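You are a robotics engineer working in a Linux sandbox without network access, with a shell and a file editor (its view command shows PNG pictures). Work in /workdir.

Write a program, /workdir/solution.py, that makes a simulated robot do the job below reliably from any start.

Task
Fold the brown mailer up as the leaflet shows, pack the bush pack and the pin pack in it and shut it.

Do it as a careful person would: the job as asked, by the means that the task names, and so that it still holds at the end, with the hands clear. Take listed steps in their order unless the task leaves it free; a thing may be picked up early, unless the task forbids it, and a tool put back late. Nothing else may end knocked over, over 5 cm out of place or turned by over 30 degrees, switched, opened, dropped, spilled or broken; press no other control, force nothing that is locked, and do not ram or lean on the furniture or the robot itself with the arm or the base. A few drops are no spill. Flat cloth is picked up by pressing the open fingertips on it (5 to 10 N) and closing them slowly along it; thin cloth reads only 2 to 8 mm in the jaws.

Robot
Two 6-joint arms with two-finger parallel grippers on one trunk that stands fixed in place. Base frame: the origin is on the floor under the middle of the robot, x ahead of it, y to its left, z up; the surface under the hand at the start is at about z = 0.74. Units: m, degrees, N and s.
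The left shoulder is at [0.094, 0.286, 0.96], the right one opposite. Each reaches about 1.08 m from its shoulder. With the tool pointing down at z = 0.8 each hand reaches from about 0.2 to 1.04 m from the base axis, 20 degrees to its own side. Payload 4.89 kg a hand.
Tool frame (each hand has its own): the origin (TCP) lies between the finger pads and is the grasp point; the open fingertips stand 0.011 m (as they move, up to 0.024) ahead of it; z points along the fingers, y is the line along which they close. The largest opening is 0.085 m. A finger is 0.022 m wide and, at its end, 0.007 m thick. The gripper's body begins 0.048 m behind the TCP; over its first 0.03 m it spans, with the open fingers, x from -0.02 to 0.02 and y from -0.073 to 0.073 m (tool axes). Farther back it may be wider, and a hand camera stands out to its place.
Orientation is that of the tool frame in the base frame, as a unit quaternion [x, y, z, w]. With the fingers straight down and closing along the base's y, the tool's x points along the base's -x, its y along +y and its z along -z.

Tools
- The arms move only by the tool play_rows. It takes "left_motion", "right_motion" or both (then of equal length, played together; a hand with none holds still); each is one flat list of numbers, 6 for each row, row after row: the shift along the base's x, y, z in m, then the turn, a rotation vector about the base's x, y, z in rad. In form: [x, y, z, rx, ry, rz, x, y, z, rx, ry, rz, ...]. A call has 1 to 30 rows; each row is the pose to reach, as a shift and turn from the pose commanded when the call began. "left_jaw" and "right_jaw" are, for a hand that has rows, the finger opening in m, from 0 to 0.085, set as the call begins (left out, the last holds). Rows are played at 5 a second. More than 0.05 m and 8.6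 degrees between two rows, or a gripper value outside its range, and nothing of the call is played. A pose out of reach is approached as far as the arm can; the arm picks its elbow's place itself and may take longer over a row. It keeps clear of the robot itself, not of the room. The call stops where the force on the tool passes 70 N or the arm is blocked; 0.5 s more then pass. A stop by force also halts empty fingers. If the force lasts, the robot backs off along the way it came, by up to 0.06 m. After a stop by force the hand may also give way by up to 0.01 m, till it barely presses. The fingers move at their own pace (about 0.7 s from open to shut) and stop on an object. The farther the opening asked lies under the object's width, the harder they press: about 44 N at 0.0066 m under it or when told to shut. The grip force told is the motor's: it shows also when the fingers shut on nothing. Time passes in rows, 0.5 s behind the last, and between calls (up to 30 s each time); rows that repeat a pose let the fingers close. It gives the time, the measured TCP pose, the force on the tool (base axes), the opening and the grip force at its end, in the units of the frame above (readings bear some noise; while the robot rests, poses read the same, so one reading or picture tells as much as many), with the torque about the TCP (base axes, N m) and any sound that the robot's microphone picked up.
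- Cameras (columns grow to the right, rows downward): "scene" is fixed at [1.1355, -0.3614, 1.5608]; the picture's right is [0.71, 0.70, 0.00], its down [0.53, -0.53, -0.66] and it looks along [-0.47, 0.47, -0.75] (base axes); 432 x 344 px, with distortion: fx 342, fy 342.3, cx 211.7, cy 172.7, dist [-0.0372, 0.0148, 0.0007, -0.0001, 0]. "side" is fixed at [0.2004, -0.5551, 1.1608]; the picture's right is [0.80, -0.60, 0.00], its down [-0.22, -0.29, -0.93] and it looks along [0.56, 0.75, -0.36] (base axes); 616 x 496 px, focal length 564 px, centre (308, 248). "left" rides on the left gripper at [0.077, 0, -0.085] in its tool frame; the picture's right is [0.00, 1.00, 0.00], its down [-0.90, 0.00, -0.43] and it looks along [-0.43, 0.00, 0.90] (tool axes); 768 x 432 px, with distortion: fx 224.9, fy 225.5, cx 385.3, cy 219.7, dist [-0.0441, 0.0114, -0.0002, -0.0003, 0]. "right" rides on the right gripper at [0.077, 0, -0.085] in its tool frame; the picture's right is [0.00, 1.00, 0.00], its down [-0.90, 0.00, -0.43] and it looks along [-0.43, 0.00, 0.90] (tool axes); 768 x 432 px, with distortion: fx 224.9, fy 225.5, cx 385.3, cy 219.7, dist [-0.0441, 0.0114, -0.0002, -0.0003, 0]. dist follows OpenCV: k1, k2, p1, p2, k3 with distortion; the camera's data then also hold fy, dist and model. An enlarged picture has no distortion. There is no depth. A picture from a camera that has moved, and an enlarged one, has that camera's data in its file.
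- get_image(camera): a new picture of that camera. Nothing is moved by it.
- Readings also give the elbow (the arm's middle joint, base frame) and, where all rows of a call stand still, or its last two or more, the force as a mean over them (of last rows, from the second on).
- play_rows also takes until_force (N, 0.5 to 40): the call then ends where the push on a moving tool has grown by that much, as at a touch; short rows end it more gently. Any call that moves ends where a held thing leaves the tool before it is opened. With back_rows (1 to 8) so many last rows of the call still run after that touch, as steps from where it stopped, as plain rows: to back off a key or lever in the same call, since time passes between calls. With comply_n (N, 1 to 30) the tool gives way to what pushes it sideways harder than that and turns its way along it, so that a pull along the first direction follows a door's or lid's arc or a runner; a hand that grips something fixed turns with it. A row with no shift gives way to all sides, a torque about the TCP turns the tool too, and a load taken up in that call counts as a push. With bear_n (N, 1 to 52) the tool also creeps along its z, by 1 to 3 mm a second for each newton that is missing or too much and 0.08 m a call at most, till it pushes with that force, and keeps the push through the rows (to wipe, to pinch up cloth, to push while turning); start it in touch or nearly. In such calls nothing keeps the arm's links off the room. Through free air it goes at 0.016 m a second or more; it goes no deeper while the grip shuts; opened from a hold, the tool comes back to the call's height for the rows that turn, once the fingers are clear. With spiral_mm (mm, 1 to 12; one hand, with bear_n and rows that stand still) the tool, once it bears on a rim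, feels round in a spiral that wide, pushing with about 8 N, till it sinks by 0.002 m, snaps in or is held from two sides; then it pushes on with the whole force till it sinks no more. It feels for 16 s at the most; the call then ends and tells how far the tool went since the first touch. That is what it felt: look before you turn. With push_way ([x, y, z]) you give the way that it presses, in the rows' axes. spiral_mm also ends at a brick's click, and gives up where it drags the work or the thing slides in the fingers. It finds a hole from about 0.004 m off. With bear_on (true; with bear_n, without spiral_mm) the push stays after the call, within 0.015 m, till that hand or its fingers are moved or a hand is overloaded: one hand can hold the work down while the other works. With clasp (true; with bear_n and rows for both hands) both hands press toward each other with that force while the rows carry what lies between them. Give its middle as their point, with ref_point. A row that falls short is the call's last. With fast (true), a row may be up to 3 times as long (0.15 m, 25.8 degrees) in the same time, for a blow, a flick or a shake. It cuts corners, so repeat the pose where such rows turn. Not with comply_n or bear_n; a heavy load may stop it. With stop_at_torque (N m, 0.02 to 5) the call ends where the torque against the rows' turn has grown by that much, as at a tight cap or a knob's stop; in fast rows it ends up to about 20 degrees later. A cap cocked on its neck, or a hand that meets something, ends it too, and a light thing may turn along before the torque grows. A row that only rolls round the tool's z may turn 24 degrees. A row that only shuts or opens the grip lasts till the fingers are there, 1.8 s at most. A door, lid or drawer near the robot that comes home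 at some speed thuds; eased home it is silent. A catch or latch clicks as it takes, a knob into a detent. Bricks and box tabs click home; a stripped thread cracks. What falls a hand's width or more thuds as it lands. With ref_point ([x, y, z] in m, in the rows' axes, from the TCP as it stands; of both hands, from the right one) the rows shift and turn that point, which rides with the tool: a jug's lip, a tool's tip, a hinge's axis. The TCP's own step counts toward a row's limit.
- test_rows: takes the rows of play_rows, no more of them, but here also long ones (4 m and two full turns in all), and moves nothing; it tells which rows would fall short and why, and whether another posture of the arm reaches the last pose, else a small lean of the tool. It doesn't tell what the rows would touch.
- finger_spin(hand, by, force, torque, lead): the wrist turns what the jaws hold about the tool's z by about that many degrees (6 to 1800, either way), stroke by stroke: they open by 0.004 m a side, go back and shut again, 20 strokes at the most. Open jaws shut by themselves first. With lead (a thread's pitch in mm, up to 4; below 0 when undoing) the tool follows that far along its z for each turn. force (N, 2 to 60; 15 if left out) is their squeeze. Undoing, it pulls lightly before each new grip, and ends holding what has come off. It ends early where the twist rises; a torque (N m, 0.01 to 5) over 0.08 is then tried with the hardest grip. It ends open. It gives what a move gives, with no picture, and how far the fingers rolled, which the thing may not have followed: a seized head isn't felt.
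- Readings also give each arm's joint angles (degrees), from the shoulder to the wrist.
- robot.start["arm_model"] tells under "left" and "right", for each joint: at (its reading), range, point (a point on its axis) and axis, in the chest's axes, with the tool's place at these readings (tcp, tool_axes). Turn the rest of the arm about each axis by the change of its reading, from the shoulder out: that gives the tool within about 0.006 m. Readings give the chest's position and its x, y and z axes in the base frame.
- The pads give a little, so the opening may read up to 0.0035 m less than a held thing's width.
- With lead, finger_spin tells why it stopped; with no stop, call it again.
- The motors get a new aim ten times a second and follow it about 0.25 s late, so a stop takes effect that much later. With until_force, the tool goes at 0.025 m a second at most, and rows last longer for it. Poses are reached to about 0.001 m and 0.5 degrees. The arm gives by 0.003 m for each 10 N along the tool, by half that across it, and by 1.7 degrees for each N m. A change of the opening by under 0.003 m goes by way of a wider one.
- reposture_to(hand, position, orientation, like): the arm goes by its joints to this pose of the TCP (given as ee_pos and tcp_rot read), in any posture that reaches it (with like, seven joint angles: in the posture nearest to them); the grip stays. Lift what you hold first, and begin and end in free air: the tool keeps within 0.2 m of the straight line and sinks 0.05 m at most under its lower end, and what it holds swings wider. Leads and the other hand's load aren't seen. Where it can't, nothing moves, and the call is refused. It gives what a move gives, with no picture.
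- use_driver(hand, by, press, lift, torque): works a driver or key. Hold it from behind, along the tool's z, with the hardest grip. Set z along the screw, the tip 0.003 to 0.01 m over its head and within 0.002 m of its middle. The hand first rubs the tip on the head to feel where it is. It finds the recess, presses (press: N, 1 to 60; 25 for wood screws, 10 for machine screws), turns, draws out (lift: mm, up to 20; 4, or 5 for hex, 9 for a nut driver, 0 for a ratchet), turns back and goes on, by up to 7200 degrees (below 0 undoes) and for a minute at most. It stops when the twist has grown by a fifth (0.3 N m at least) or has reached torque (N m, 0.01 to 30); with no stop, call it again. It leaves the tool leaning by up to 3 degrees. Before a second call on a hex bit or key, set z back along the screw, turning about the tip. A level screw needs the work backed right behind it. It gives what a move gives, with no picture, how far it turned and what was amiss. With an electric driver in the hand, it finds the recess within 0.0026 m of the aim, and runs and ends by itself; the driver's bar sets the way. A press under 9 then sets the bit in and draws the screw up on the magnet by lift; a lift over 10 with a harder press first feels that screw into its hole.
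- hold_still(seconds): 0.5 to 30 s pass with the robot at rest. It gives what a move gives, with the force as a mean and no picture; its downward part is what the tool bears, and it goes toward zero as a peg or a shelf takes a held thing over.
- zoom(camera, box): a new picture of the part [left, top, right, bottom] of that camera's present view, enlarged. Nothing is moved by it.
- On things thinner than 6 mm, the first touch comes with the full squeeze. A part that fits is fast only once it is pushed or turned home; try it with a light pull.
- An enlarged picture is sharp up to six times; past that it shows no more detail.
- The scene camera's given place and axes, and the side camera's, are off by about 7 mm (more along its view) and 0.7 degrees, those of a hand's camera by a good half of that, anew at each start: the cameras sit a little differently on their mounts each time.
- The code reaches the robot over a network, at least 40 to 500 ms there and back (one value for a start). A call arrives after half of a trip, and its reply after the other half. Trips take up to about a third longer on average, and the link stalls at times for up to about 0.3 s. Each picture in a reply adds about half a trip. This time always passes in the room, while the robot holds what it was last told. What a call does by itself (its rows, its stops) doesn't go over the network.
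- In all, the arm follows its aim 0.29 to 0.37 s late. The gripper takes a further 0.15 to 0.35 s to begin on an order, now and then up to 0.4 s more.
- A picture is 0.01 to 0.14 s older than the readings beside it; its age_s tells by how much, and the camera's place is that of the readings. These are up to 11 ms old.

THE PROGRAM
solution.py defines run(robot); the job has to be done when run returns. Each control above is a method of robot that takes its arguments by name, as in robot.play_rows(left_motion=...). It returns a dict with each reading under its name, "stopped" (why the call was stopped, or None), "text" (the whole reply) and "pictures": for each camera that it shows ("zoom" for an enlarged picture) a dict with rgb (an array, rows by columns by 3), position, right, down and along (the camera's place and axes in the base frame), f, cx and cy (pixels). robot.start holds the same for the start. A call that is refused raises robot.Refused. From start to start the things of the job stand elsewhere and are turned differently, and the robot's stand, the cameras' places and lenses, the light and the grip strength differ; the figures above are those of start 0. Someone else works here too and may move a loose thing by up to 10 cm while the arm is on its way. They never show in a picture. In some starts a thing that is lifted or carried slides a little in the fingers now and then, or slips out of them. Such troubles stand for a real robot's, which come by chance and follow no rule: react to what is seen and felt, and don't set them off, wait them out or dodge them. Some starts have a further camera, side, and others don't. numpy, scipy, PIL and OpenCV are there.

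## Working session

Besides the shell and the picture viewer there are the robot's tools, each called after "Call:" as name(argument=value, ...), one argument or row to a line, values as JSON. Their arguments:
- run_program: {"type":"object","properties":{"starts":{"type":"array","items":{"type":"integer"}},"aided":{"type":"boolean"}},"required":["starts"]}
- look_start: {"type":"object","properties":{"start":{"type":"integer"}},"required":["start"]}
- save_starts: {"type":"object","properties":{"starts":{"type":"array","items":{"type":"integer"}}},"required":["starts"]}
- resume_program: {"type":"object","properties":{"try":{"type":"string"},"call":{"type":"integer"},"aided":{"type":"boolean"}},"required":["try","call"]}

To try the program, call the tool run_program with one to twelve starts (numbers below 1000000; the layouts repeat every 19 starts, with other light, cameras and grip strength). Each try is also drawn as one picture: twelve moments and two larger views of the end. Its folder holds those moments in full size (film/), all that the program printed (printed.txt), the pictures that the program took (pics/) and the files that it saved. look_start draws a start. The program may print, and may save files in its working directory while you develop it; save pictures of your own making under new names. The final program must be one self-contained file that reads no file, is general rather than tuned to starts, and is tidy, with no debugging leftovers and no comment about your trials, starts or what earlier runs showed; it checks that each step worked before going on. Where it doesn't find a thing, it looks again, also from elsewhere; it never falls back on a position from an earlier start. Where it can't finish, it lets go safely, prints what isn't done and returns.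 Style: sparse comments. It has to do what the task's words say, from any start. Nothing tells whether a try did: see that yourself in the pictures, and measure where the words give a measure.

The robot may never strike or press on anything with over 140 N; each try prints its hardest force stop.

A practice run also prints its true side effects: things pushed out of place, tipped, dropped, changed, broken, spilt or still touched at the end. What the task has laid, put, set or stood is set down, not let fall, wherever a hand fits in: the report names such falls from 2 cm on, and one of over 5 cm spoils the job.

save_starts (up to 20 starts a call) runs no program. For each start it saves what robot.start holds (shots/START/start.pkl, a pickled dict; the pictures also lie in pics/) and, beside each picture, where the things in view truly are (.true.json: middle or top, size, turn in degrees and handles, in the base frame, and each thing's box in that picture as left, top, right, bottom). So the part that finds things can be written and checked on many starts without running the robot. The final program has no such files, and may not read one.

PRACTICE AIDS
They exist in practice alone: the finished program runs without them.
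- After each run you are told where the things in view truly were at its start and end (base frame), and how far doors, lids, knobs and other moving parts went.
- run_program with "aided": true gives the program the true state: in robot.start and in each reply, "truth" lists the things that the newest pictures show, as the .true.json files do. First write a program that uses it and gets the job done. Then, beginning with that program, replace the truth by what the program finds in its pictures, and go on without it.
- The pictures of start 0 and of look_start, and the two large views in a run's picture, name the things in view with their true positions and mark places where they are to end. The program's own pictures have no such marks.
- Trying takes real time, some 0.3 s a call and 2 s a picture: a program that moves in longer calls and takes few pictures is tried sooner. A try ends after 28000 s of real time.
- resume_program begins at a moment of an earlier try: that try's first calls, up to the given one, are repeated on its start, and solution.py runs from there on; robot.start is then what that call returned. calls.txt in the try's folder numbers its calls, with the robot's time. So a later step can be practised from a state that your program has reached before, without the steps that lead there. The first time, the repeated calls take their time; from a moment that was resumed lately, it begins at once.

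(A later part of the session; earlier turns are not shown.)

Call:
run_program(
  starts=[5,0,11,14,9,2],
  aided=true,
)

```text
start 5: the program ran to its end; ended at 665 s after 296 calls; force stops 0; side effects: none; picture: runs/031_start5/film.png
truly, at the start (base frame, m): brown mailer middle [0.735, 0.006, 0.741], turned 39.0 degrees; bush pack middle [0.863, 0.277, 0.748], turned 70.0 degrees; brown mailer inside top [0.732, 0.01, 0.743], turned 39.0 degrees; pin pack middle [0.708, -0.258, 0.748], turned -117.0 degrees; brown mailer right lid wing middle [0.712, 0.193, 0.741], turned to 0.0 degrees (shut 90.0, open 0.0); brown mailer tuck flap middle [0.589, 0.19, 0.741], turned to -0.0 degrees (shut 90.0, open 0.0); brown mailer lid middle [0.635, 0.131, 0.741], turned to -0.0 degrees (shut 90.0, open 0.0); brown mailer right back ear middle [0.77, 0.135, 0.741], turned to 0.0 degrees (shut 90.0, open 0.0); brown mailer left inner wall middle [0.593, -0.107, 0.741], turned to -0.0 degrees (shut 90.0, open 0.0); brown mailer back wall middle [0.685, 0.07, 0.741], turned to -0.0 degrees (shut 90.0, open 0.0); brown mailer left wall top middle [0.618, -0.087, 0.741], turned to -0.0 degrees (shut 90.0, open 0.0); brown mailer left lid wing middle [0.559, 0.07, 0.741], turned to 0.0 degrees (shut 90.0, open 0.0); brown mailer left outer wall middle [0.643, -0.067, 0.741], turned to -0.0 degrees (shut 90.0, open 0.0); brown mailer left front ear middle [0.7, -0.122, 0.741], turned to -0.0 degrees (shut 90.0, open 0.0); brown mailer right outer wall middle [0.827, 0.08, 0.741], turned to -0.0 degrees (shut 90.0, open 0.0); brown mailer right wall top middle [0.852, 0.1, 0.741], turned to -0.0 degrees (shut 90.0, open 0.0)
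truly, at the end (base frame, m): brown mailer middle [0.659, 0.081, 0.741], turned -90.0 degrees; bush pack middle [0.661, 0.08, 0.767], turned 90.0 degrees; brown mailer inside top [0.663, 0.081, 0.743], turned -90.0 degrees; pin pack middle [0.66, 0.081, 0.751], turned -90.0 degrees; brown mailer left wall top middle [0.66, 0.166, 0.799], turned to 93.3 degrees (shut 90.0, open 0.0); brown mailer left front ear middle [0.63, 0.166, 0.769], turned to 89.4 degrees (shut 90.0, open 0.0); brown mailer left outer wall middle [0.66, 0.17, 0.771], turned to 89.5 degrees (shut 90.0, open 0.0); brown mailer left inner wall middle [0.66, 0.162, 0.771], turned to 85.9 degrees (shut 90.0, open 0.0); brown mailer left lid wing middle [0.661, 0.157, 0.776], turned to 93.5 degrees (shut 90.0, open 0.0); brown mailer left back ear middle [0.688, 0.166, 0.769], turned to 89.5 degrees (shut 90.0, open 0.0); brown mailer lid middle [0.66, 0.081, 0.797], turned to 91.3 degrees (shut 90.0, open 0.0); brown mailer front wall middle [0.607, 0.081, 0.77], turned to 89.1 degrees (shut 90.0, open 0.0); brown mailer tuck flap middle [0.61, 0.081, 0.769], turned to 88.2 degrees (shut 90.0, open 0.0); brown mailer back wall middle [0.71, 0.081, 0.771], turned to 91.3 degrees (shut 90.0, open 0.0)
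truly, parts that move: brown mailer right lid wing turns from 90 (shut) to 0 (open) degrees: 0 at the start, 0 to 159.5 on the way, 91.7 at the end; brown mailer tuck flap turns from 90 (shut) to 0 (open) degrees: -0 at the start, -4.1 to 118 on the way, 88.2 at the end; brown mailer lid turns from 90 (shut) to 0 (open) degrees: -0 at the start, -40.9 to 91.3 on the way, 91.3 at the end; brown mailer right back ear turns from 90 (shut) to 0 (open) degrees: 0 at the start, -48.6 to 152.6 on the way, 89.5 at the end; brown mailer left inner wall turns from 90 (shut) to 0 (open) degrees: -0 at the start, -0 to 109.3 on the way, 85.9 at the end; brown mailer back wall turns from 90 (shut) to 0 (open) degrees: -0 at the start, -0 to 153.5 on the way, 91.3 at the end; brown mailer left wall top turns from 90 (shut) to 0 (open) degrees: -0 at the start, -0 to 99 on the way, 93.3 at the end; brown mailer left lid wing turns from 90 (shut) to 0 (open) degrees: 0 at the start, 0 to 163.1 on the way, 93.5 at the end

start 0: the program ran to its end; ended at 787 s after 316 calls; force stops 0; side effects: none; picture: runs/031_start0/film.png
truly, at the start (base frame, m): brown mailer middle [0.783, 0.286, 0.741], turned -179.0 degrees; bush pack middle [0.693, 0.479, 0.748], turned 139.0 degrees; brown mailer inside top [0.783, 0.282, 0.743], turned -179.0 degrees; pin pack middle [0.756, -0.219, 0.748], turned 145.0 degrees; brown mailer right front ear middle [0.674, 0.362, 0.741], turned to -0.0 degrees (shut 90.0, open 0.0); brown mailer front wall middle [0.781, 0.366, 0.741], turned to 0.0 degrees (shut 90.0, open 0.0); brown mailer right outer wall middle [0.666, 0.283, 0.741], turned to -0.0 degrees (shut 90.0, open 0.0); brown mailer right wall top middle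 [0.633, 0.282, 0.741], turned to -0.0 degrees (shut 90.0, open 0.0); brown mailer right inner wall middle [0.602, 0.281, 0.741], turned to -0.0 degrees (shut 90.0, open 0.0); brown mailer right back ear middle [0.678, 0.204, 0.741], turned to 0.0 degrees (shut 90.0, open 0.0); brown mailer left front ear middle [0.889, 0.367, 0.741], turned to -0.0 degrees (shut 90.0, open 0.0); brown mailer back wall middle [0.785, 0.205, 0.741], turned to -0.0 degrees (shut 90.0, open 0.0); brown mailer right lid wing middle [0.689, 0.124, 0.741], turned to 0.0 degrees (shut 90.0, open 0.0); brown mailer left outer wall middle [0.901, 0.289, 0.741], turned to -0.0 degrees (shut 90.0, open 0.0); brown mailer tuck flap middle [0.789, 0.051, 0.741], turned to -0.0 degrees (shut 90.0, open 0.0); brown mailer left wall top middle [0.933, 0.289, 0.741], turned to -0.0 degrees (shut 90.0, open 0.0)
truly, at the end (base frame, m): brown mailer middle [0.655, 0.081, 0.741], turned -90.0 degrees; bush pack middle [0.656, 0.08, 0.767], turned 90.0 degrees; brown mailer inside top [0.659, 0.081, 0.743], turned -90.0 degrees; pin pack middle [0.657, 0.081, 0.751], turned 90.0 degrees; brown mailer left wall top middle [0.655, 0.166, 0.8], turned to 85.1 degrees (shut 90.0, open 0.0); brown mailer left front ear middle [0.623, 0.166, 0.772], turned to 89.7 degrees (shut 90.0, open 0.0); brown mailer left outer wall middle [0.655, 0.169, 0.771], turned to 89.5 degrees (shut 90.0, open 0.0); brown mailer left inner wall middle [0.655, 0.162, 0.772], turned to 94.2 degrees (shut 90.0, open 0.0); brown mailer left lid wing middle [0.656, 0.156, 0.776], turned to 93.7 degrees (shut 90.0, open 0.0); brown mailer left back ear middle [0.684, 0.165, 0.769], turned to 89.5 degrees (shut 90.0, open 0.0);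 brown mailer lid middle [0.655, 0.081, 0.797], turned to 91.3 degrees (shut 90.0, open 0.0); brown mailer front wall middle [0.6, 0.081, 0.77], turned to 82.9 degrees (shut 90.0, open 0.0); brown mailer tuck flap middle [0.606, 0.081, 0.769], turned to 88.0 degrees (shut 90.0, open 0.0); brown mailer back wall middle [0.705, 0.08, 0.771], turned to 91.3 degrees (shut 90.0, open 0.0)
truly, parts that move: brown mailer right front ear turns from 90 (shut) to 0 (open) degrees: -0 at the start, -45.3 to 158 on the way, 89.4 at the end; brown mailer front wall turns from 90 (shut) to 0 (open) degrees: 0 at the start, 0 to 153 on the way, 82.9 at the end; brown mailer right outer wall turns from 90 (shut) to 0 (open) degrees: -0 at the start, -0 to 90.4 on the way, 89.5 at the end; brown mailer right wall top turns from 90 (shut) to 0 (open) degrees: -0 at the start, -0.1 to 99 on the way, 84.3 at the end; brown mailer right inner wall turns from 90 (shut) to 0 (open) degrees: -0 at the start, -0 to 110.2 on the way, 95 at the end; brown mailer right back ear turns from 90 (shut) to 0 (open) degrees: 0 at the start, -53.6 to 151.3 on the way, 89.5 at the end; brown mailer left front ear turns from 90 (shut) to 0 (open) degrees: -0 at the start, -45.3 to 155.3 on the way, 89.7 at the end; brown mailer back wall turns from 90 (shut) to 0 (open) degrees: -0 at the start, -0 to 154.9 on the way, 91.3 at the end

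start 11: the program ran to its end; ended at 692 s after 282 calls; force stops 0; side effects: none; picture: runs/031_start11/film.png
truly, at the start (base frame, m): brown mailer middle [0.783, -0.166, 0.741], turned -39.0 degrees; bush pack middle [0.757, 0.145, 0.748], turned 0.0 degrees; brown mailer inside top [0.785, -0.162, 0.743], turned -39.0 degrees; pin pack middle [0.846, -0.481, 0.748], turned 45.0 degrees; brown mailer left inner wall middle [0.641, -0.053, 0.741], turned to -0.0 degrees (shut 90.0, open 0.0); brown mailer left wall top middle [0.665, -0.072, 0.741], turned to -0.0 degrees (shut 90.0, open 0.0); brown mailer left back ear middle [0.748, -0.037, 0.741], turned to 0.0 degrees (shut 90.0, open 0.0); brown mailer left lid wing middle [0.806, 0.02, 0.741], turned to 0.0 degrees (shut 90.0, open 0.0); brown mailer left outer wall middle [0.691, -0.092, 0.741], turned to -0.0 degrees (shut 90.0, open 0.0); brown mailer left front ear middle [0.649, -0.16, 0.741], turned to -0.0 degrees (shut 90.0, open 0.0); brown mailer back wall middle [0.833, -0.103, 0.741], turned to -0.0 degrees (shut 90.0, open 0.0); brown mailer lid middle [0.882, -0.041, 0.741], turned to -0.0 degrees (shut 90.0, open 0.0); brown mailer tuck flap middle [0.929, 0.018, 0.741], turned to -0.0 degrees (shut 90.0, open 0.0); brown mailer front wall middle [0.733, -0.228, 0.741], turned to 0.0 degrees (shut 90.0, open 0.0); brown mailer right front ear middle [0.817, -0.294, 0.741], turned to -0.0 degrees (shut 90.0, open 0.0); brown mailer right lid wing middle [0.959, -0.102, 0.741], turned to 0.0 degrees (shut 90.0, open 0.0)
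truly, at the end (base frame, m): brown mailer middle [0.703, 0.08, 0.741], turned -90.0 degrees; bush pack middle [0.701, 0.078, 0.767], turned -90.0 degrees; brown mailer inside top [0.707, 0.08, 0.743], turned -90.0 degrees; pin pack middle [0.703, 0.078, 0.751], turned 90.0 degrees; brown mailer left wall top middle [0.703, 0.165, 0.799], turned to 90.9 degrees (shut 90.0, open 0.0); brown mailer left front ear middle [0.674, 0.165, 0.769], turned to 89.4 degrees (shut 90.0, open 0.0); brown mailer left outer wall middle [0.703, 0.169, 0.771], turned to 89.5 degrees (shut 90.0, open 0.0); brown mailer left inner wall middle [0.703, 0.161, 0.771], turned to 88.4 degrees (shut 90.0, open 0.0); brown mailer left lid wing middle [0.704, 0.155, 0.776], turned to 94.3 degrees (shut 90.0, open 0.0); brown mailer left back ear middle [0.731, 0.165, 0.769], turned to 89.5 degrees (shut 90.0, open 0.0); brown mailer front wall middle [0.651, 0.08, 0.77], turned to 89.0 degrees (shut 90.0, open 0.0); brown mailer lid middle [0.703, 0.08, 0.797], turned to 91.1 degrees (shut 90.0, open 0.0); brown mailer tuck flap middle [0.654, 0.08, 0.77], turned to 88.5 degrees (shut 90.0, open 0.0)
truly, parts that move: brown mailer left inner wall turns from 90 (shut) to 0 (open) degrees: -0 at the start, -0 to 108.4 on the way, 88.4 at the end; brown mailer left wall top turns from 90 (shut) to 0 (open) degrees: -0 at the start, -0 to 98.9 on the way, 90.9 at the end; brown mailer left back ear turns from 90 (shut) to 0 (open) degrees: 0 at the start, -51 to 148.9 on the way, 89.5 at the end; brown mailer left lid wing turns from 90 (shut) to 0 (open) degrees: 0 at the start, 0 to 166 on the way, 94.3 at the end; brown mailer left outer wall turns from 90 (shut) to 0 (open) degrees: -0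 at the start, -1.7 to 90.4 on the way, 89.5 at the end; brown mailer left front ear turns from 90 (shut) to 0 (open) degrees: -0 at the start, -31.4 to 159.2 on the way, 89.4 at the end; brown mailer back wall turns from 90 (shut) to 0 (open) degrees: -0 at the start, -0 to 154.2 on the way, 91.3 at the end; brown mailer lid turns from 90 (shut) to 0 (open) degrees: -0 at the start, -40.1 to 91.1 on the way, 91.1 at the end

start 14: the program ran to its end; ended at 691 s after 292 calls; force stops 0; side effects: none; picture: runs/031_start14/film.png
truly, at the start (base frame, m): brown mailer middle [0.777, -0.059, 0.741], turned -85.0 degrees; bush pack middle [0.932, 0.208, 0.748], turned -159.0 degrees; brown mailer inside top [0.781, -0.059, 0.743], turned -85.0 degrees; pin pack middle [0.873, -0.523, 0.748], turned -107.0 degrees; brown mailer left inner wall middle [0.762, 0.121, 0.741], turned to -0.0 degrees (shut 90.0, open 0.0); brown mailer left wall top middle [0.765, 0.09, 0.741], turned to -0.0 degrees (shut 90.0, open 0.0); brown mailer left outer wall middle [0.767, 0.058, 0.741], turned to -0.0 degrees (shut 90.0, open 0.0); brown mailer left front ear middle [0.689, 0.041, 0.741], turned to -0.0 degrees (shut 90.0, open 0.0); brown mailer left back ear middle [0.847, 0.054, 0.741], turned to 0.0 degrees (shut 90.0, open 0.0); brown mailer left lid wing middle [0.928, 0.052, 0.741], turned to 0.0 degrees (shut 90.0, open 0.0); brown mailer front wall middle [0.697, -0.066, 0.741], turned to 0.0 degrees (shut 90.0, open 0.0); brown mailer back wall middle [0.858, -0.053, 0.741], turned to -0.0 degrees (shut 90.0, open 0.0); brown mailer right front ear middle [0.707, -0.173, 0.741], turned to -0.0 degrees (shut 90.0, open 0.0); brown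 mailer lid middle [0.936, -0.046, 0.741], turned to -0.0 degrees (shut 90.0, open 0.0); brown mailer right inner wall middle [0.792, -0.24, 0.741], turned to -0.0 degrees (shut 90.0, open 0.0); brown mailer right wall top middle [0.79, -0.209, 0.741], turned to -0.0 degrees (shut 90.0, open 0.0)
truly, at the end (base frame, m): brown mailer middle [0.756, 0.08, 0.741], turned -90.0 degrees; bush pack middle [0.756, 0.082, 0.767], turned -90.0 degrees; brown mailer inside top [0.76, 0.08, 0.743], turned -90.0 degrees; pin pack middle [0.759, 0.08, 0.751], turned -90.0 degrees; brown mailer left wall top middle [0.756, 0.165, 0.8], turned to 89.8 degrees (shut 90.0, open 0.0); brown mailer left front ear middle [0.724, 0.165, 0.771], turned to 89.5 degrees (shut 90.0, open 0.0); brown mailer left outer wall middle [0.756, 0.169, 0.771], turned to 89.5 degrees (shut 90.0, open 0.0); brown mailer left inner wall middle [0.756, 0.162, 0.771], turned to 89.5 degrees (shut 90.0, open 0.0); brown mailer left lid wing middle [0.757, 0.156, 0.776], turned to 92.3 degrees (shut 90.0, open 0.0); brown mailer left back ear middle [0.785, 0.165, 0.769], turned to 89.5 degrees (shut 90.0, open 0.0); brown mailer front wall middle [0.702, 0.08, 0.77], turned to 83.6 degrees (shut 90.0, open 0.0); brown mailer tuck flap middle [0.707, 0.08, 0.769], turned to 88.1 degrees (shut 90.0, open 0.0); brown mailer lid middle [0.757, 0.08, 0.797], turned to 91.3 degrees (shut 90.0, open 0.0)
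truly, parts that move: brown mailer left inner wall turns from 90 (shut) to 0 (open) degrees: -0 at the start, -0 to 108.9 on the way, 89.5 at the end; brown mailer left wall top turns from 90 (shut) to 0 (open) degrees: -0 at the start, -0 to 99.2 on the way, 89.8 at the end; brown mailer left outer wall turns from 90 (shut) to 0 (open) degrees: -0 at the start, -1.6 to 90.4 on the way, 89.5 at the end; brown mailer left front ear turns from 90 (shut) to 0 (open) degrees: -0 at the start, -47.1 to 156.5 on the way, 89.5 at the end; brown mailer left back ear turns from 90 (shut) to 0 (open) degrees: 0 at the start, -53.8 to 148.4 on the way, 89.5 at the end; brown mailer left lid wing turns from 90 (shut) to 0 (open) degrees: 0 at the start, 0 to 159.9 on the way, 92.3 at the end; brown mailer front wall turns from 90 (shut) to 0 (open) degrees: 0 at the start, 0 to 153.4 on the way, 83.6 at the end; brown mailer back wall turns from 90 (shut) to 0 (open) degrees: -0 at the start, -0 to 155 on the way, 91.3 at the end

start 9: the program ran to its end; ended at 685 s after 277 calls; force stops 0; side effects: none; picture: runs/031_start9/film.png
truly, at the start (base frame, m): brown mailer middle [0.802, 0.097, 0.741], turned -5.0 degrees; bush pack middle [0.652, 0.462, 0.748], turned 94.0 degrees; brown mailer inside top [0.802, 0.101, 0.743], turned -5.0 degrees; pin pack middle [0.692, -0.061, 0.748], turned 148.0 degrees; brown mailer left lid wing middle [0.719, 0.265, 0.741], turned to 0.0 degrees (shut 90.0, open 0.0); brown mailer left front ear middle [0.687, 0.028, 0.741], turned to -0.0 degrees (shut 90.0, open 0.0); brown mailer tuck flap middle [0.824, 0.33, 0.741], turned to -0.0 degrees (shut 90.0, open 0.0); brown mailer lid middle [0.817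, 0.256, 0.741], turned to -0.0 degrees (shut 90.0, open 0.0); brown mailer left back ear middle [0.702, 0.185, 0.741], turned to 0.0 degrees (shut 90.0, open 0.0); brown mailer front wall middle [0.794, 0.017, 0.741], turned to 0.0 degrees (shut 90.0, open 0.0); brown mailer left wall top middle [0.652, 0.111, 0.741], turned to -0.0 degrees (shut 90.0, open 0.0); brown mailer left inner wall middle [0.621, 0.114, 0.741], turned to -0.0 degrees (shut 90.0, open 0.0); brown mailer left outer wall middle [0.685, 0.108, 0.741], turned to -0.0 degrees (shut 90.0, open 0.0); brown mailer back wall middle [0.809, 0.177, 0.741], turned to -0.0 degrees (shut 90.0, open 0.0); brown mailer right lid wing middle [0.914, 0.247, 0.741], turned to 0.0 degrees (shut 90.0, open 0.0); brown mailer right front ear middle [0.901, 0.008, 0.741], turned to -0.0 degrees (shut 90.0, open 0.0)
truly, at the end (base frame, m): brown mailer middle [0.65, 0.081, 0.741], turned -90.0 degrees; bush pack middle [0.65, 0.08, 0.767], turned 90.0 degrees; brown mailer inside top [0.654, 0.081, 0.743], turned -90.0 degrees; pin pack middle [0.65, 0.081, 0.751], turned 90.0 degrees; brown mailer left wall top middle [0.65, 0.166, 0.799], turned to 93.4 degrees (shut 90.0, open 0.0); brown mailer left front ear middle [0.621, 0.166, 0.769], turned to 89.4 degrees (shut 90.0, open 0.0); brown mailer left outer wall middle [0.65, 0.169, 0.771], turned to 89.5 degrees (shut 90.0, open 0.0); brown mailer left inner wall middle [0.65, 0.162, 0.771], turned to 85.9 degrees (shut 90.0, open 0.0); brown mailer left lid wing middle [0.651, 0.157, 0.776], turned to 92.6 degrees (shut 90.0, open 0.0); brown mailer left back ear middle [0.679, 0.165, 0.769], turned to 89.5 degrees (shut 90.0, open 0.0); brown mailer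 lid middle [0.65, 0.081, 0.797], turned to 91.3 degrees (shut 90.0, open 0.0); brown mailer front wall middle [0.598, 0.081, 0.77], turned to 89.1 degrees (shut 90.0, open 0.0); brown mailer tuck flap middle [0.601, 0.081, 0.769], turned to 88.2 degrees (shut 90.0, open 0.0); brown mailer back wall middle [0.7, 0.08, 0.771], turned to 91.3 degrees (shut 90.0, open 0.0)
truly, parts that move: brown mailer left lid wing turns from 90 (shut) to 0 (open) degrees: 0 at the start, 0 to 160.2 on the way, 92.6 at the end; brown mailer left front ear turns from 90 (shut) to 0 (open) degrees: -0 at the start, -44.6 to 155.6 on the way, 89.4 at the end; brown mailer tuck flap turns from 90 (shut) to 0 (open) degrees: -0 at the start, -4.4 to 119.3 on the way, 88.2 at the end; brown mailer lid turns from 90 (shut) to 0 (open) degrees: -0 at the start, -40.7 to 91.3 on the way, 91.3 at the end; brown mailer left back ear turns from 90 (shut) to 0 (open) degrees: 0 at the start, -51.7 to 154.1 on the way, 89.5 at the end; brown mailer front wall turns from 90 (shut) to 0 (open) degrees: 0 at the start, 0 to 152.8 on the way, 89.1 at the end; brown mailer left wall top turns from 90 (shut) to 0 (open) degrees: -0 at the start, -0 to 99.2 on the way, 93.4 at the end; brown mailer left inner wall turns from 90 (shut) to 0 (open) degrees: -0 at the start, -0 to 108.8 on the way, 85.9 at the end

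start 2: the program ran to its end; ended at 747 s after 301 calls; force stops 0; side effects: none; picture: runs/031_start2/film.png
truly, at the start (base frame, m): brown mailer middle [0.786, 0.031, 0.741], turned -118.0 degrees; bush pack middle [0.66, 0.268, 0.748], turned -89.0 degrees; brown mailer inside top [0.789, 0.029, 0.743], turned -118.0 degrees; pin pack middle [0.802, -0.314, 0.748], turned -54.0 degrees; brown mailer right inner wall middle [0.7, -0.129, 0.741], turned to -0.0 degrees (shut 90.0, open 0.0); brown mailer right wall top middle [0.715, -0.101, 0.741], turned to -0.0 degrees (shut 90.0, open 0.0); brown mailer right front ear middle [0.665, -0.027, 0.741], turned to -0.0 degrees (shut 90.0, open 0.0); brown mailer front wall middle [0.715, 0.069, 0.741], turned to 0.0 degrees (shut 90.0, open 0.0); brown mailer right outer wall middle [0.73, -0.073, 0.741], turned to -0.0 degrees (shut 90.0, open 0.0); brown mailer left front ear middle [0.767, 0.163, 0.741], turned to -0.0 degrees (shut 90.0, open 0.0); brown mailer right back ear middle [0.805, -0.101, 0.741], turned to 0.0 degrees (shut 90.0, open 0.0); brown mailer left outer wall middle [0.841, 0.134, 0.741], turned to -0.0 degrees (shut 90.0, open 0.0); brown mailer left wall top middle [0.856, 0.163, 0.741], turned to -0.0 degrees (shut 90.0, open 0.0); brown mailer left inner wall middle [0.871, 0.191, 0.741], turned to -0.0 degrees (shut 90.0, open 0.0)
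truly, at the end (base frame, m): brown mailer middle [0.704, 0.082, 0.741], turned -90.0 degrees; bush pack middle [0.703, 0.082, 0.767], turned -90.0 degrees; brown mailer inside top [0.708, 0.082, 0.743], turned -90.0 degrees; pin pack middle [0.705, 0.083, 0.751], turned -90.0 degrees; brown mailer left wall top middle [0.704, 0.167, 0.799], turned to 92.1 degrees (shut 90.0, open 0.0); brown mailer left front ear middle [0.672, 0.167, 0.771], turned to 89.4 degrees (shut 90.0, open 0.0); brown mailer left outer wall middle [0.704, 0.17, 0.771], turned to 89.5 degrees (shut 90.0, open 0.0); brown mailer left inner wall middle [0.704, 0.163, 0.771], turned to 87.2 degrees (shut 90.0, open 0.0); brown mailer left lid wing middle [0.705, 0.158, 0.776], turned to 92.7 degrees (shut 90.0, open 0.0); brown mailer left back ear middle [0.732, 0.167, 0.769], turned to 89.5 degrees (shut 90.0, open 0.0); brown mailer front wall middle [0.649, 0.082, 0.77], turned to 84.5 degrees (shut 90.0, open 0.0); brown mailer lid middle [0.704, 0.082, 0.797], turned to 91.3 degrees (shut 90.0, open 0.0); brown mailer tuck flap middle [0.655, 0.082, 0.769], turned to 88.1 degrees (shut 90.0, open 0.0)
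truly, parts that move: brown mailer right inner wall turns from 90 (shut) to 0 (open) degrees: -0 at the start, -0 to 108.1 on the way, 87.7 at the end; brown mailer right wall top turns from 90 (shut) to 0 (open) degrees: -0 at the start, -0.1 to 99.3 on the way, 91.5 at the end; brown mailer right front ear turns from 90 (shut) to 0 (open) degrees: -0 at the start, -36.8 to 154.1 on the way, 89.4 at the end; brown mailer front wall turns from 90 (shut) to 0 (open) degrees: 0 at the start, 0 to 150.8 on the way, 84.5 at the end; brown mailer right outer wall turns from 90 (shut) to 0 (open) degrees: -0 at the start, -0 to 90.4 on the way, 89.5 at the end; brown mailer left front ear turns from 90 (shut) to 0 (open) degrees: -0 at the start, -36.8 to 156.1 on the way, 89.4 at the end; brown mailer right back ear turns from 90 (shut) to 0 (open) degrees: 0 at the start, -60.9 to 153.7 on the way, 89.5 at the end; brown mailer left outer wall turns from 90 (shut) to 0 (open) degrees: -0 at the start, -1.8 to 90.4 on the way, 89.5 at the end
```

```bash
cd /workdir; ls runs | tail -6
```

```text
031_start0
031_start11
031_start14
031_start2
031_start5
031_start9
```

```bash
cd /workdir; ls; ls src dev runs | head -100; wc -l src/*; cat src/a_arms.py
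```

```text
dev
pics
runs
shots
solution.py
src
start0
dev:
e1.py
e10.py
e11.py
e12.py
e13.py
e2.py
e3.py
e4.py
e5.py
e6.py
e7.py
e8.py
e9.py
edge0.py
k1.py
k2.py
k3.py
lg.py
lib0.py
lib1.py
mk.sh
mk_mock.py
mka.sh
mock.py
pr.py
t1.py
t2.py
t3.py
t4.py
t5.py
t6.py
t7.py
vis.py

runs:
002_start0
003_start8
004_start9
005_start9
006_start9
007_start9
008_start9
009_start8
010_start8
011_start8
012_start8
013_start14
014_start8
015_start8
016_start8
017_start8
018_start8
019_start8
020_start8
021_start8
022_start8
023_start8
024_start8
025_start8
026_start8
028_start0
028_start11
028_start18
028_start5
029_start5
030_start5
031_start0
031_start11
031_start14
031_start2
031_start5
031_start9

src:
a_arms.py
c_job.py
d_aided.py
e_aided.py
e_probe.py
log.py
  195 src/a_arms.py
  308 src/c_job.py
  126 src/d_aided.py
   12 src/e_aided.py
   32 src/e_probe.py
   38 src/log.py
  711 total
"""Folds the brown mailer, packs it and shuts it.

Poses are 4x4 matrices in the base frame (m). Places on the mailer are in mm in its own frame:
origin in the middle of its floor, X toward its right side wall, Y toward the lid, Z up.
"""
import re

import cv2
import numpy as np
from scipy.spatial.transform import Rotation

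X, Y, Z = np.eye(3)
TABLE = 0.74
HANDS = ('left', 'right')
OTHER = {'left': 'right', 'right': 'left'}
SIDE = {'left': 1, 'right': -1}
DOWN = np.diag([-1.0, 1.0, -1.0])


class Trouble(Exception):
    pass


# ---------------------------------------------------------------- geometry

def unit(v):
    return np.asarray(v, float) / np.linalg.norm(v)


def cs(deg):
    return np.cos(np.radians(deg)), np.sin(np.radians(deg))


def span(a, b, step=8):
    return np.linspace(a, b, int(np.ceil(abs(b - a) / step)) + 1)


def rot(axis, deg):
    return Rotation.from_rotvec(unit(axis) * np.radians(deg)).as_matrix()


def pose(p, R=np.eye(3)):
    T = np.eye(4)
    T[:3, :3], T[:3, 3] = R, p
    return T


def on_table(x, y, yaw):
    return pose([x, y, TABLE], rot(Z, yaw))


def yaw_of(T):
    return np.degrees(np.arctan2(T[1, 0], T[0, 0]))


def frame(z, x):
    z = unit(z)
    x = unit(np.asarray(x, float) - np.dot(x, z) * z)
    return np.column_stack([x, np.cross(z, x), z])


def turn(A, B):
    return Rotation.from_matrix(B[:3, :3] @ A[:3, :3].T).as_rotvec()


def apart(A, B):
    return np.linalg.norm(A[:3, 3] - B[:3, 3]), np.degrees(np.linalg.norm(turn(A, B)))


def blend(A, B, t):
    R = Rotation.from_rotvec(t * turn(A, B)).as_matrix() @ A[:3, :3]
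    return pose(A[:3, 3] + t * (B[:3, 3] - A[:3, 3]), R)


def between(A, B, t):
    """Blends lean and roll separately, so that the wrist never rolls through its dead zone."""
    def split(T):
        axis = np.cross(-Z, T[:3, 2])
        lean = axis / max(np.linalg.norm(axis), 1e-9) * np.arccos(np.clip(-T[2, 2], -1, 1))
        return np.r_[T[:3, 3], lean, yaw_of(Rotation.from_rotvec(-lean).as_matrix() @ T[:3, :3] @ DOWN)]
    p = (1 - t) * split(A) + t * split(B)
    return pose(p[:3], Rotation.from_rotvec(p[3:6]).as_matrix() @ rot(Z, p[6]) @ DOWN)


def point(M, p):
    return M[:3, :3] @ np.r_[p, 0][:3] / 1000 + M[:3, 3]


def lift(T, mm):
    return pose([0, 0, mm / 1000]) @ T


def shift(M, T, mm):
    return pose(M[:3, :3] @ mm / 1000) @ T


def tip_depth(gap):
    return np.sqrt(57.5 ** 2 - (gap / 2 - 5.7) ** 2) - 33.2


def tool(M, tip, up, camera, gap=0, touch=None, y=0):
    """The TCP pose that puts the fingertips at tip; with touch, their corner meets a face with that normal."""
    R = frame(-np.asarray(up, float), camera)
    reach = np.array([0, y, tip_depth(gap)])
    if touch is not None:
        reach[:2] -= np.array([10, 6.5]) * np.tanh(6 * (R.T @ touch)[:2])
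    return M @ pose((np.asarray(tip, float) - R @ reach) / 1000, R)


def viewpoint(target, offset, roll=0):
    """The TCP pose from which the hand camera, at target + offset, sees the target beside the fingers."""
    R = frame(-np.asarray(offset, float), rot(Z, roll) @ -X) @ rot(Y, 8)
    return pose(np.add(target, offset) - R @ [0.077, 0, -0.085], R)


def reach(hand, p):
    return np.hypot(p[0] - 0.06, p[1] - 0.42 * SIDE[hand])


HOME = {h: pose([0.55, 0.4 * SIDE[h], 1.03], DOWN) for h in HANDS}


# ---------------------------------------------------------------- arms

class Arms:
    def __init__(self, robot):
        self.robot = robot
        self.last = robot.start
        self.aim = {h: self.at(h) for h in HANDS}
        self.heard = ''

    def at(self, hand):
        return pose(self.last[hand + '_ee_pos'], Rotation.from_quat(self.last[hand + '_tcp_rot']).as_matrix())

    def force(self, hand):
        return np.array(self.last[hand + '_wrist_force'])

    def gap(self, hand):
        return 1000 * self.last[hand + '_finger_gap']

    def wait(self, seconds):
        self.last = self.robot.hold_still(seconds=seconds)

    def play(self, rows, jaws, options):
        """Plays up to 30 rows; returns how many are done with, or None after a wanted touch."""
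        args = {h + '_jaw': gap / 1000 for h, gap in jaws.items()}
        for h, poses in rows.items():
            steps = [np.r_[T[:3, 3] - self.aim[h][:3, 3], turn(self.aim[h], T)] for T in poses]
            args[h + '_motion'] = np.round(np.ravel(steps), 6).tolist()
        self.last = self.robot.play_rows(**args, **options)
        text, count = self.last['text'], len(next(iter(rows.values())))
        self.heard += ' '.join(line for line in text.split('\n') if 'heard' in line)
        if not self.last['stopped'] and 'out of reach' not in text:
            self.aim.update({h: poses[-1] for h, poses in rows.items()})
            return count
        if "on the row's line" in text:
            for h, poses in rows.items():
                way, here = [self.aim[h]] + poses, self.at(h)
                passed = [blend(A, B, t) for A, B in zip(way, way[1:]) for t in np.linspace(0, 1, 21)]
                self.aim[h] = min(passed, key=lambda T: np.dot(apart(T, here), [1, 0.001]))
            return None
        self.aim.update({h: self.at(h) for h in rows})
        if 'left the tool' in text:
            return min(int(re.search(r'row (\d+)', text).group(1)), count) - 1
        raise Trouble(self.last['stopped'] or 'a pose is out of reach')

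    def go(self, paths, jaws=None, step=40, turn_step=8, hold=0, **options):
        """Moves the hands together through their poses, by at most step mm and turn_step degrees a row."""
        jaws = jaws or {}
        paths = {h: p if isinstance(p, list) else [p] for h, p in paths.items()}
        while True:
            legs = max(len(p) for p in paths.values())
            ways = {h: [self.aim[h]] + p + p[-1:] * (legs - len(p)) for h, p in paths.items()}
            rows = {h: [] for h in ways}
            for i in range(legs):
                count = 1
                for way in ways.values():
                    leg = [between(way[i], way[i + 1], t) for t in np.linspace(0, 1, 7)]
                    length, angle = 6 * np.max([apart(A, B) for A, B in zip(leg, leg[1:])], 0)
                    count = max(count, int(np.ceil(max(1000 * length / step, angle / turn_step) - 1e-6)))
                for h, way in ways.items():
                    rows[h] += [between(way[i], way[i + 1], (j + 1) / count) for j in range(count)]
            rows = {h: r + r[-1:] * hold for h, r in rows.items()}
            done = self.play({h: r[:30] for h, r in rows.items()}, jaws, options)
            if done is None:
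                return
            paths, jaws, hold = {h: r[done:] for h, r in rows.items()}, {}, 0
            if not all(paths.values()):
                return

    def move(self, hand, path, jaw=None, **options):
        self.go({hand: path}, {} if jaw is None else {hand: jaw}, **options)

    def jaw(self, hand, gap, rows=4):
        self.move(hand, [self.aim[hand]] * rows, gap)
```

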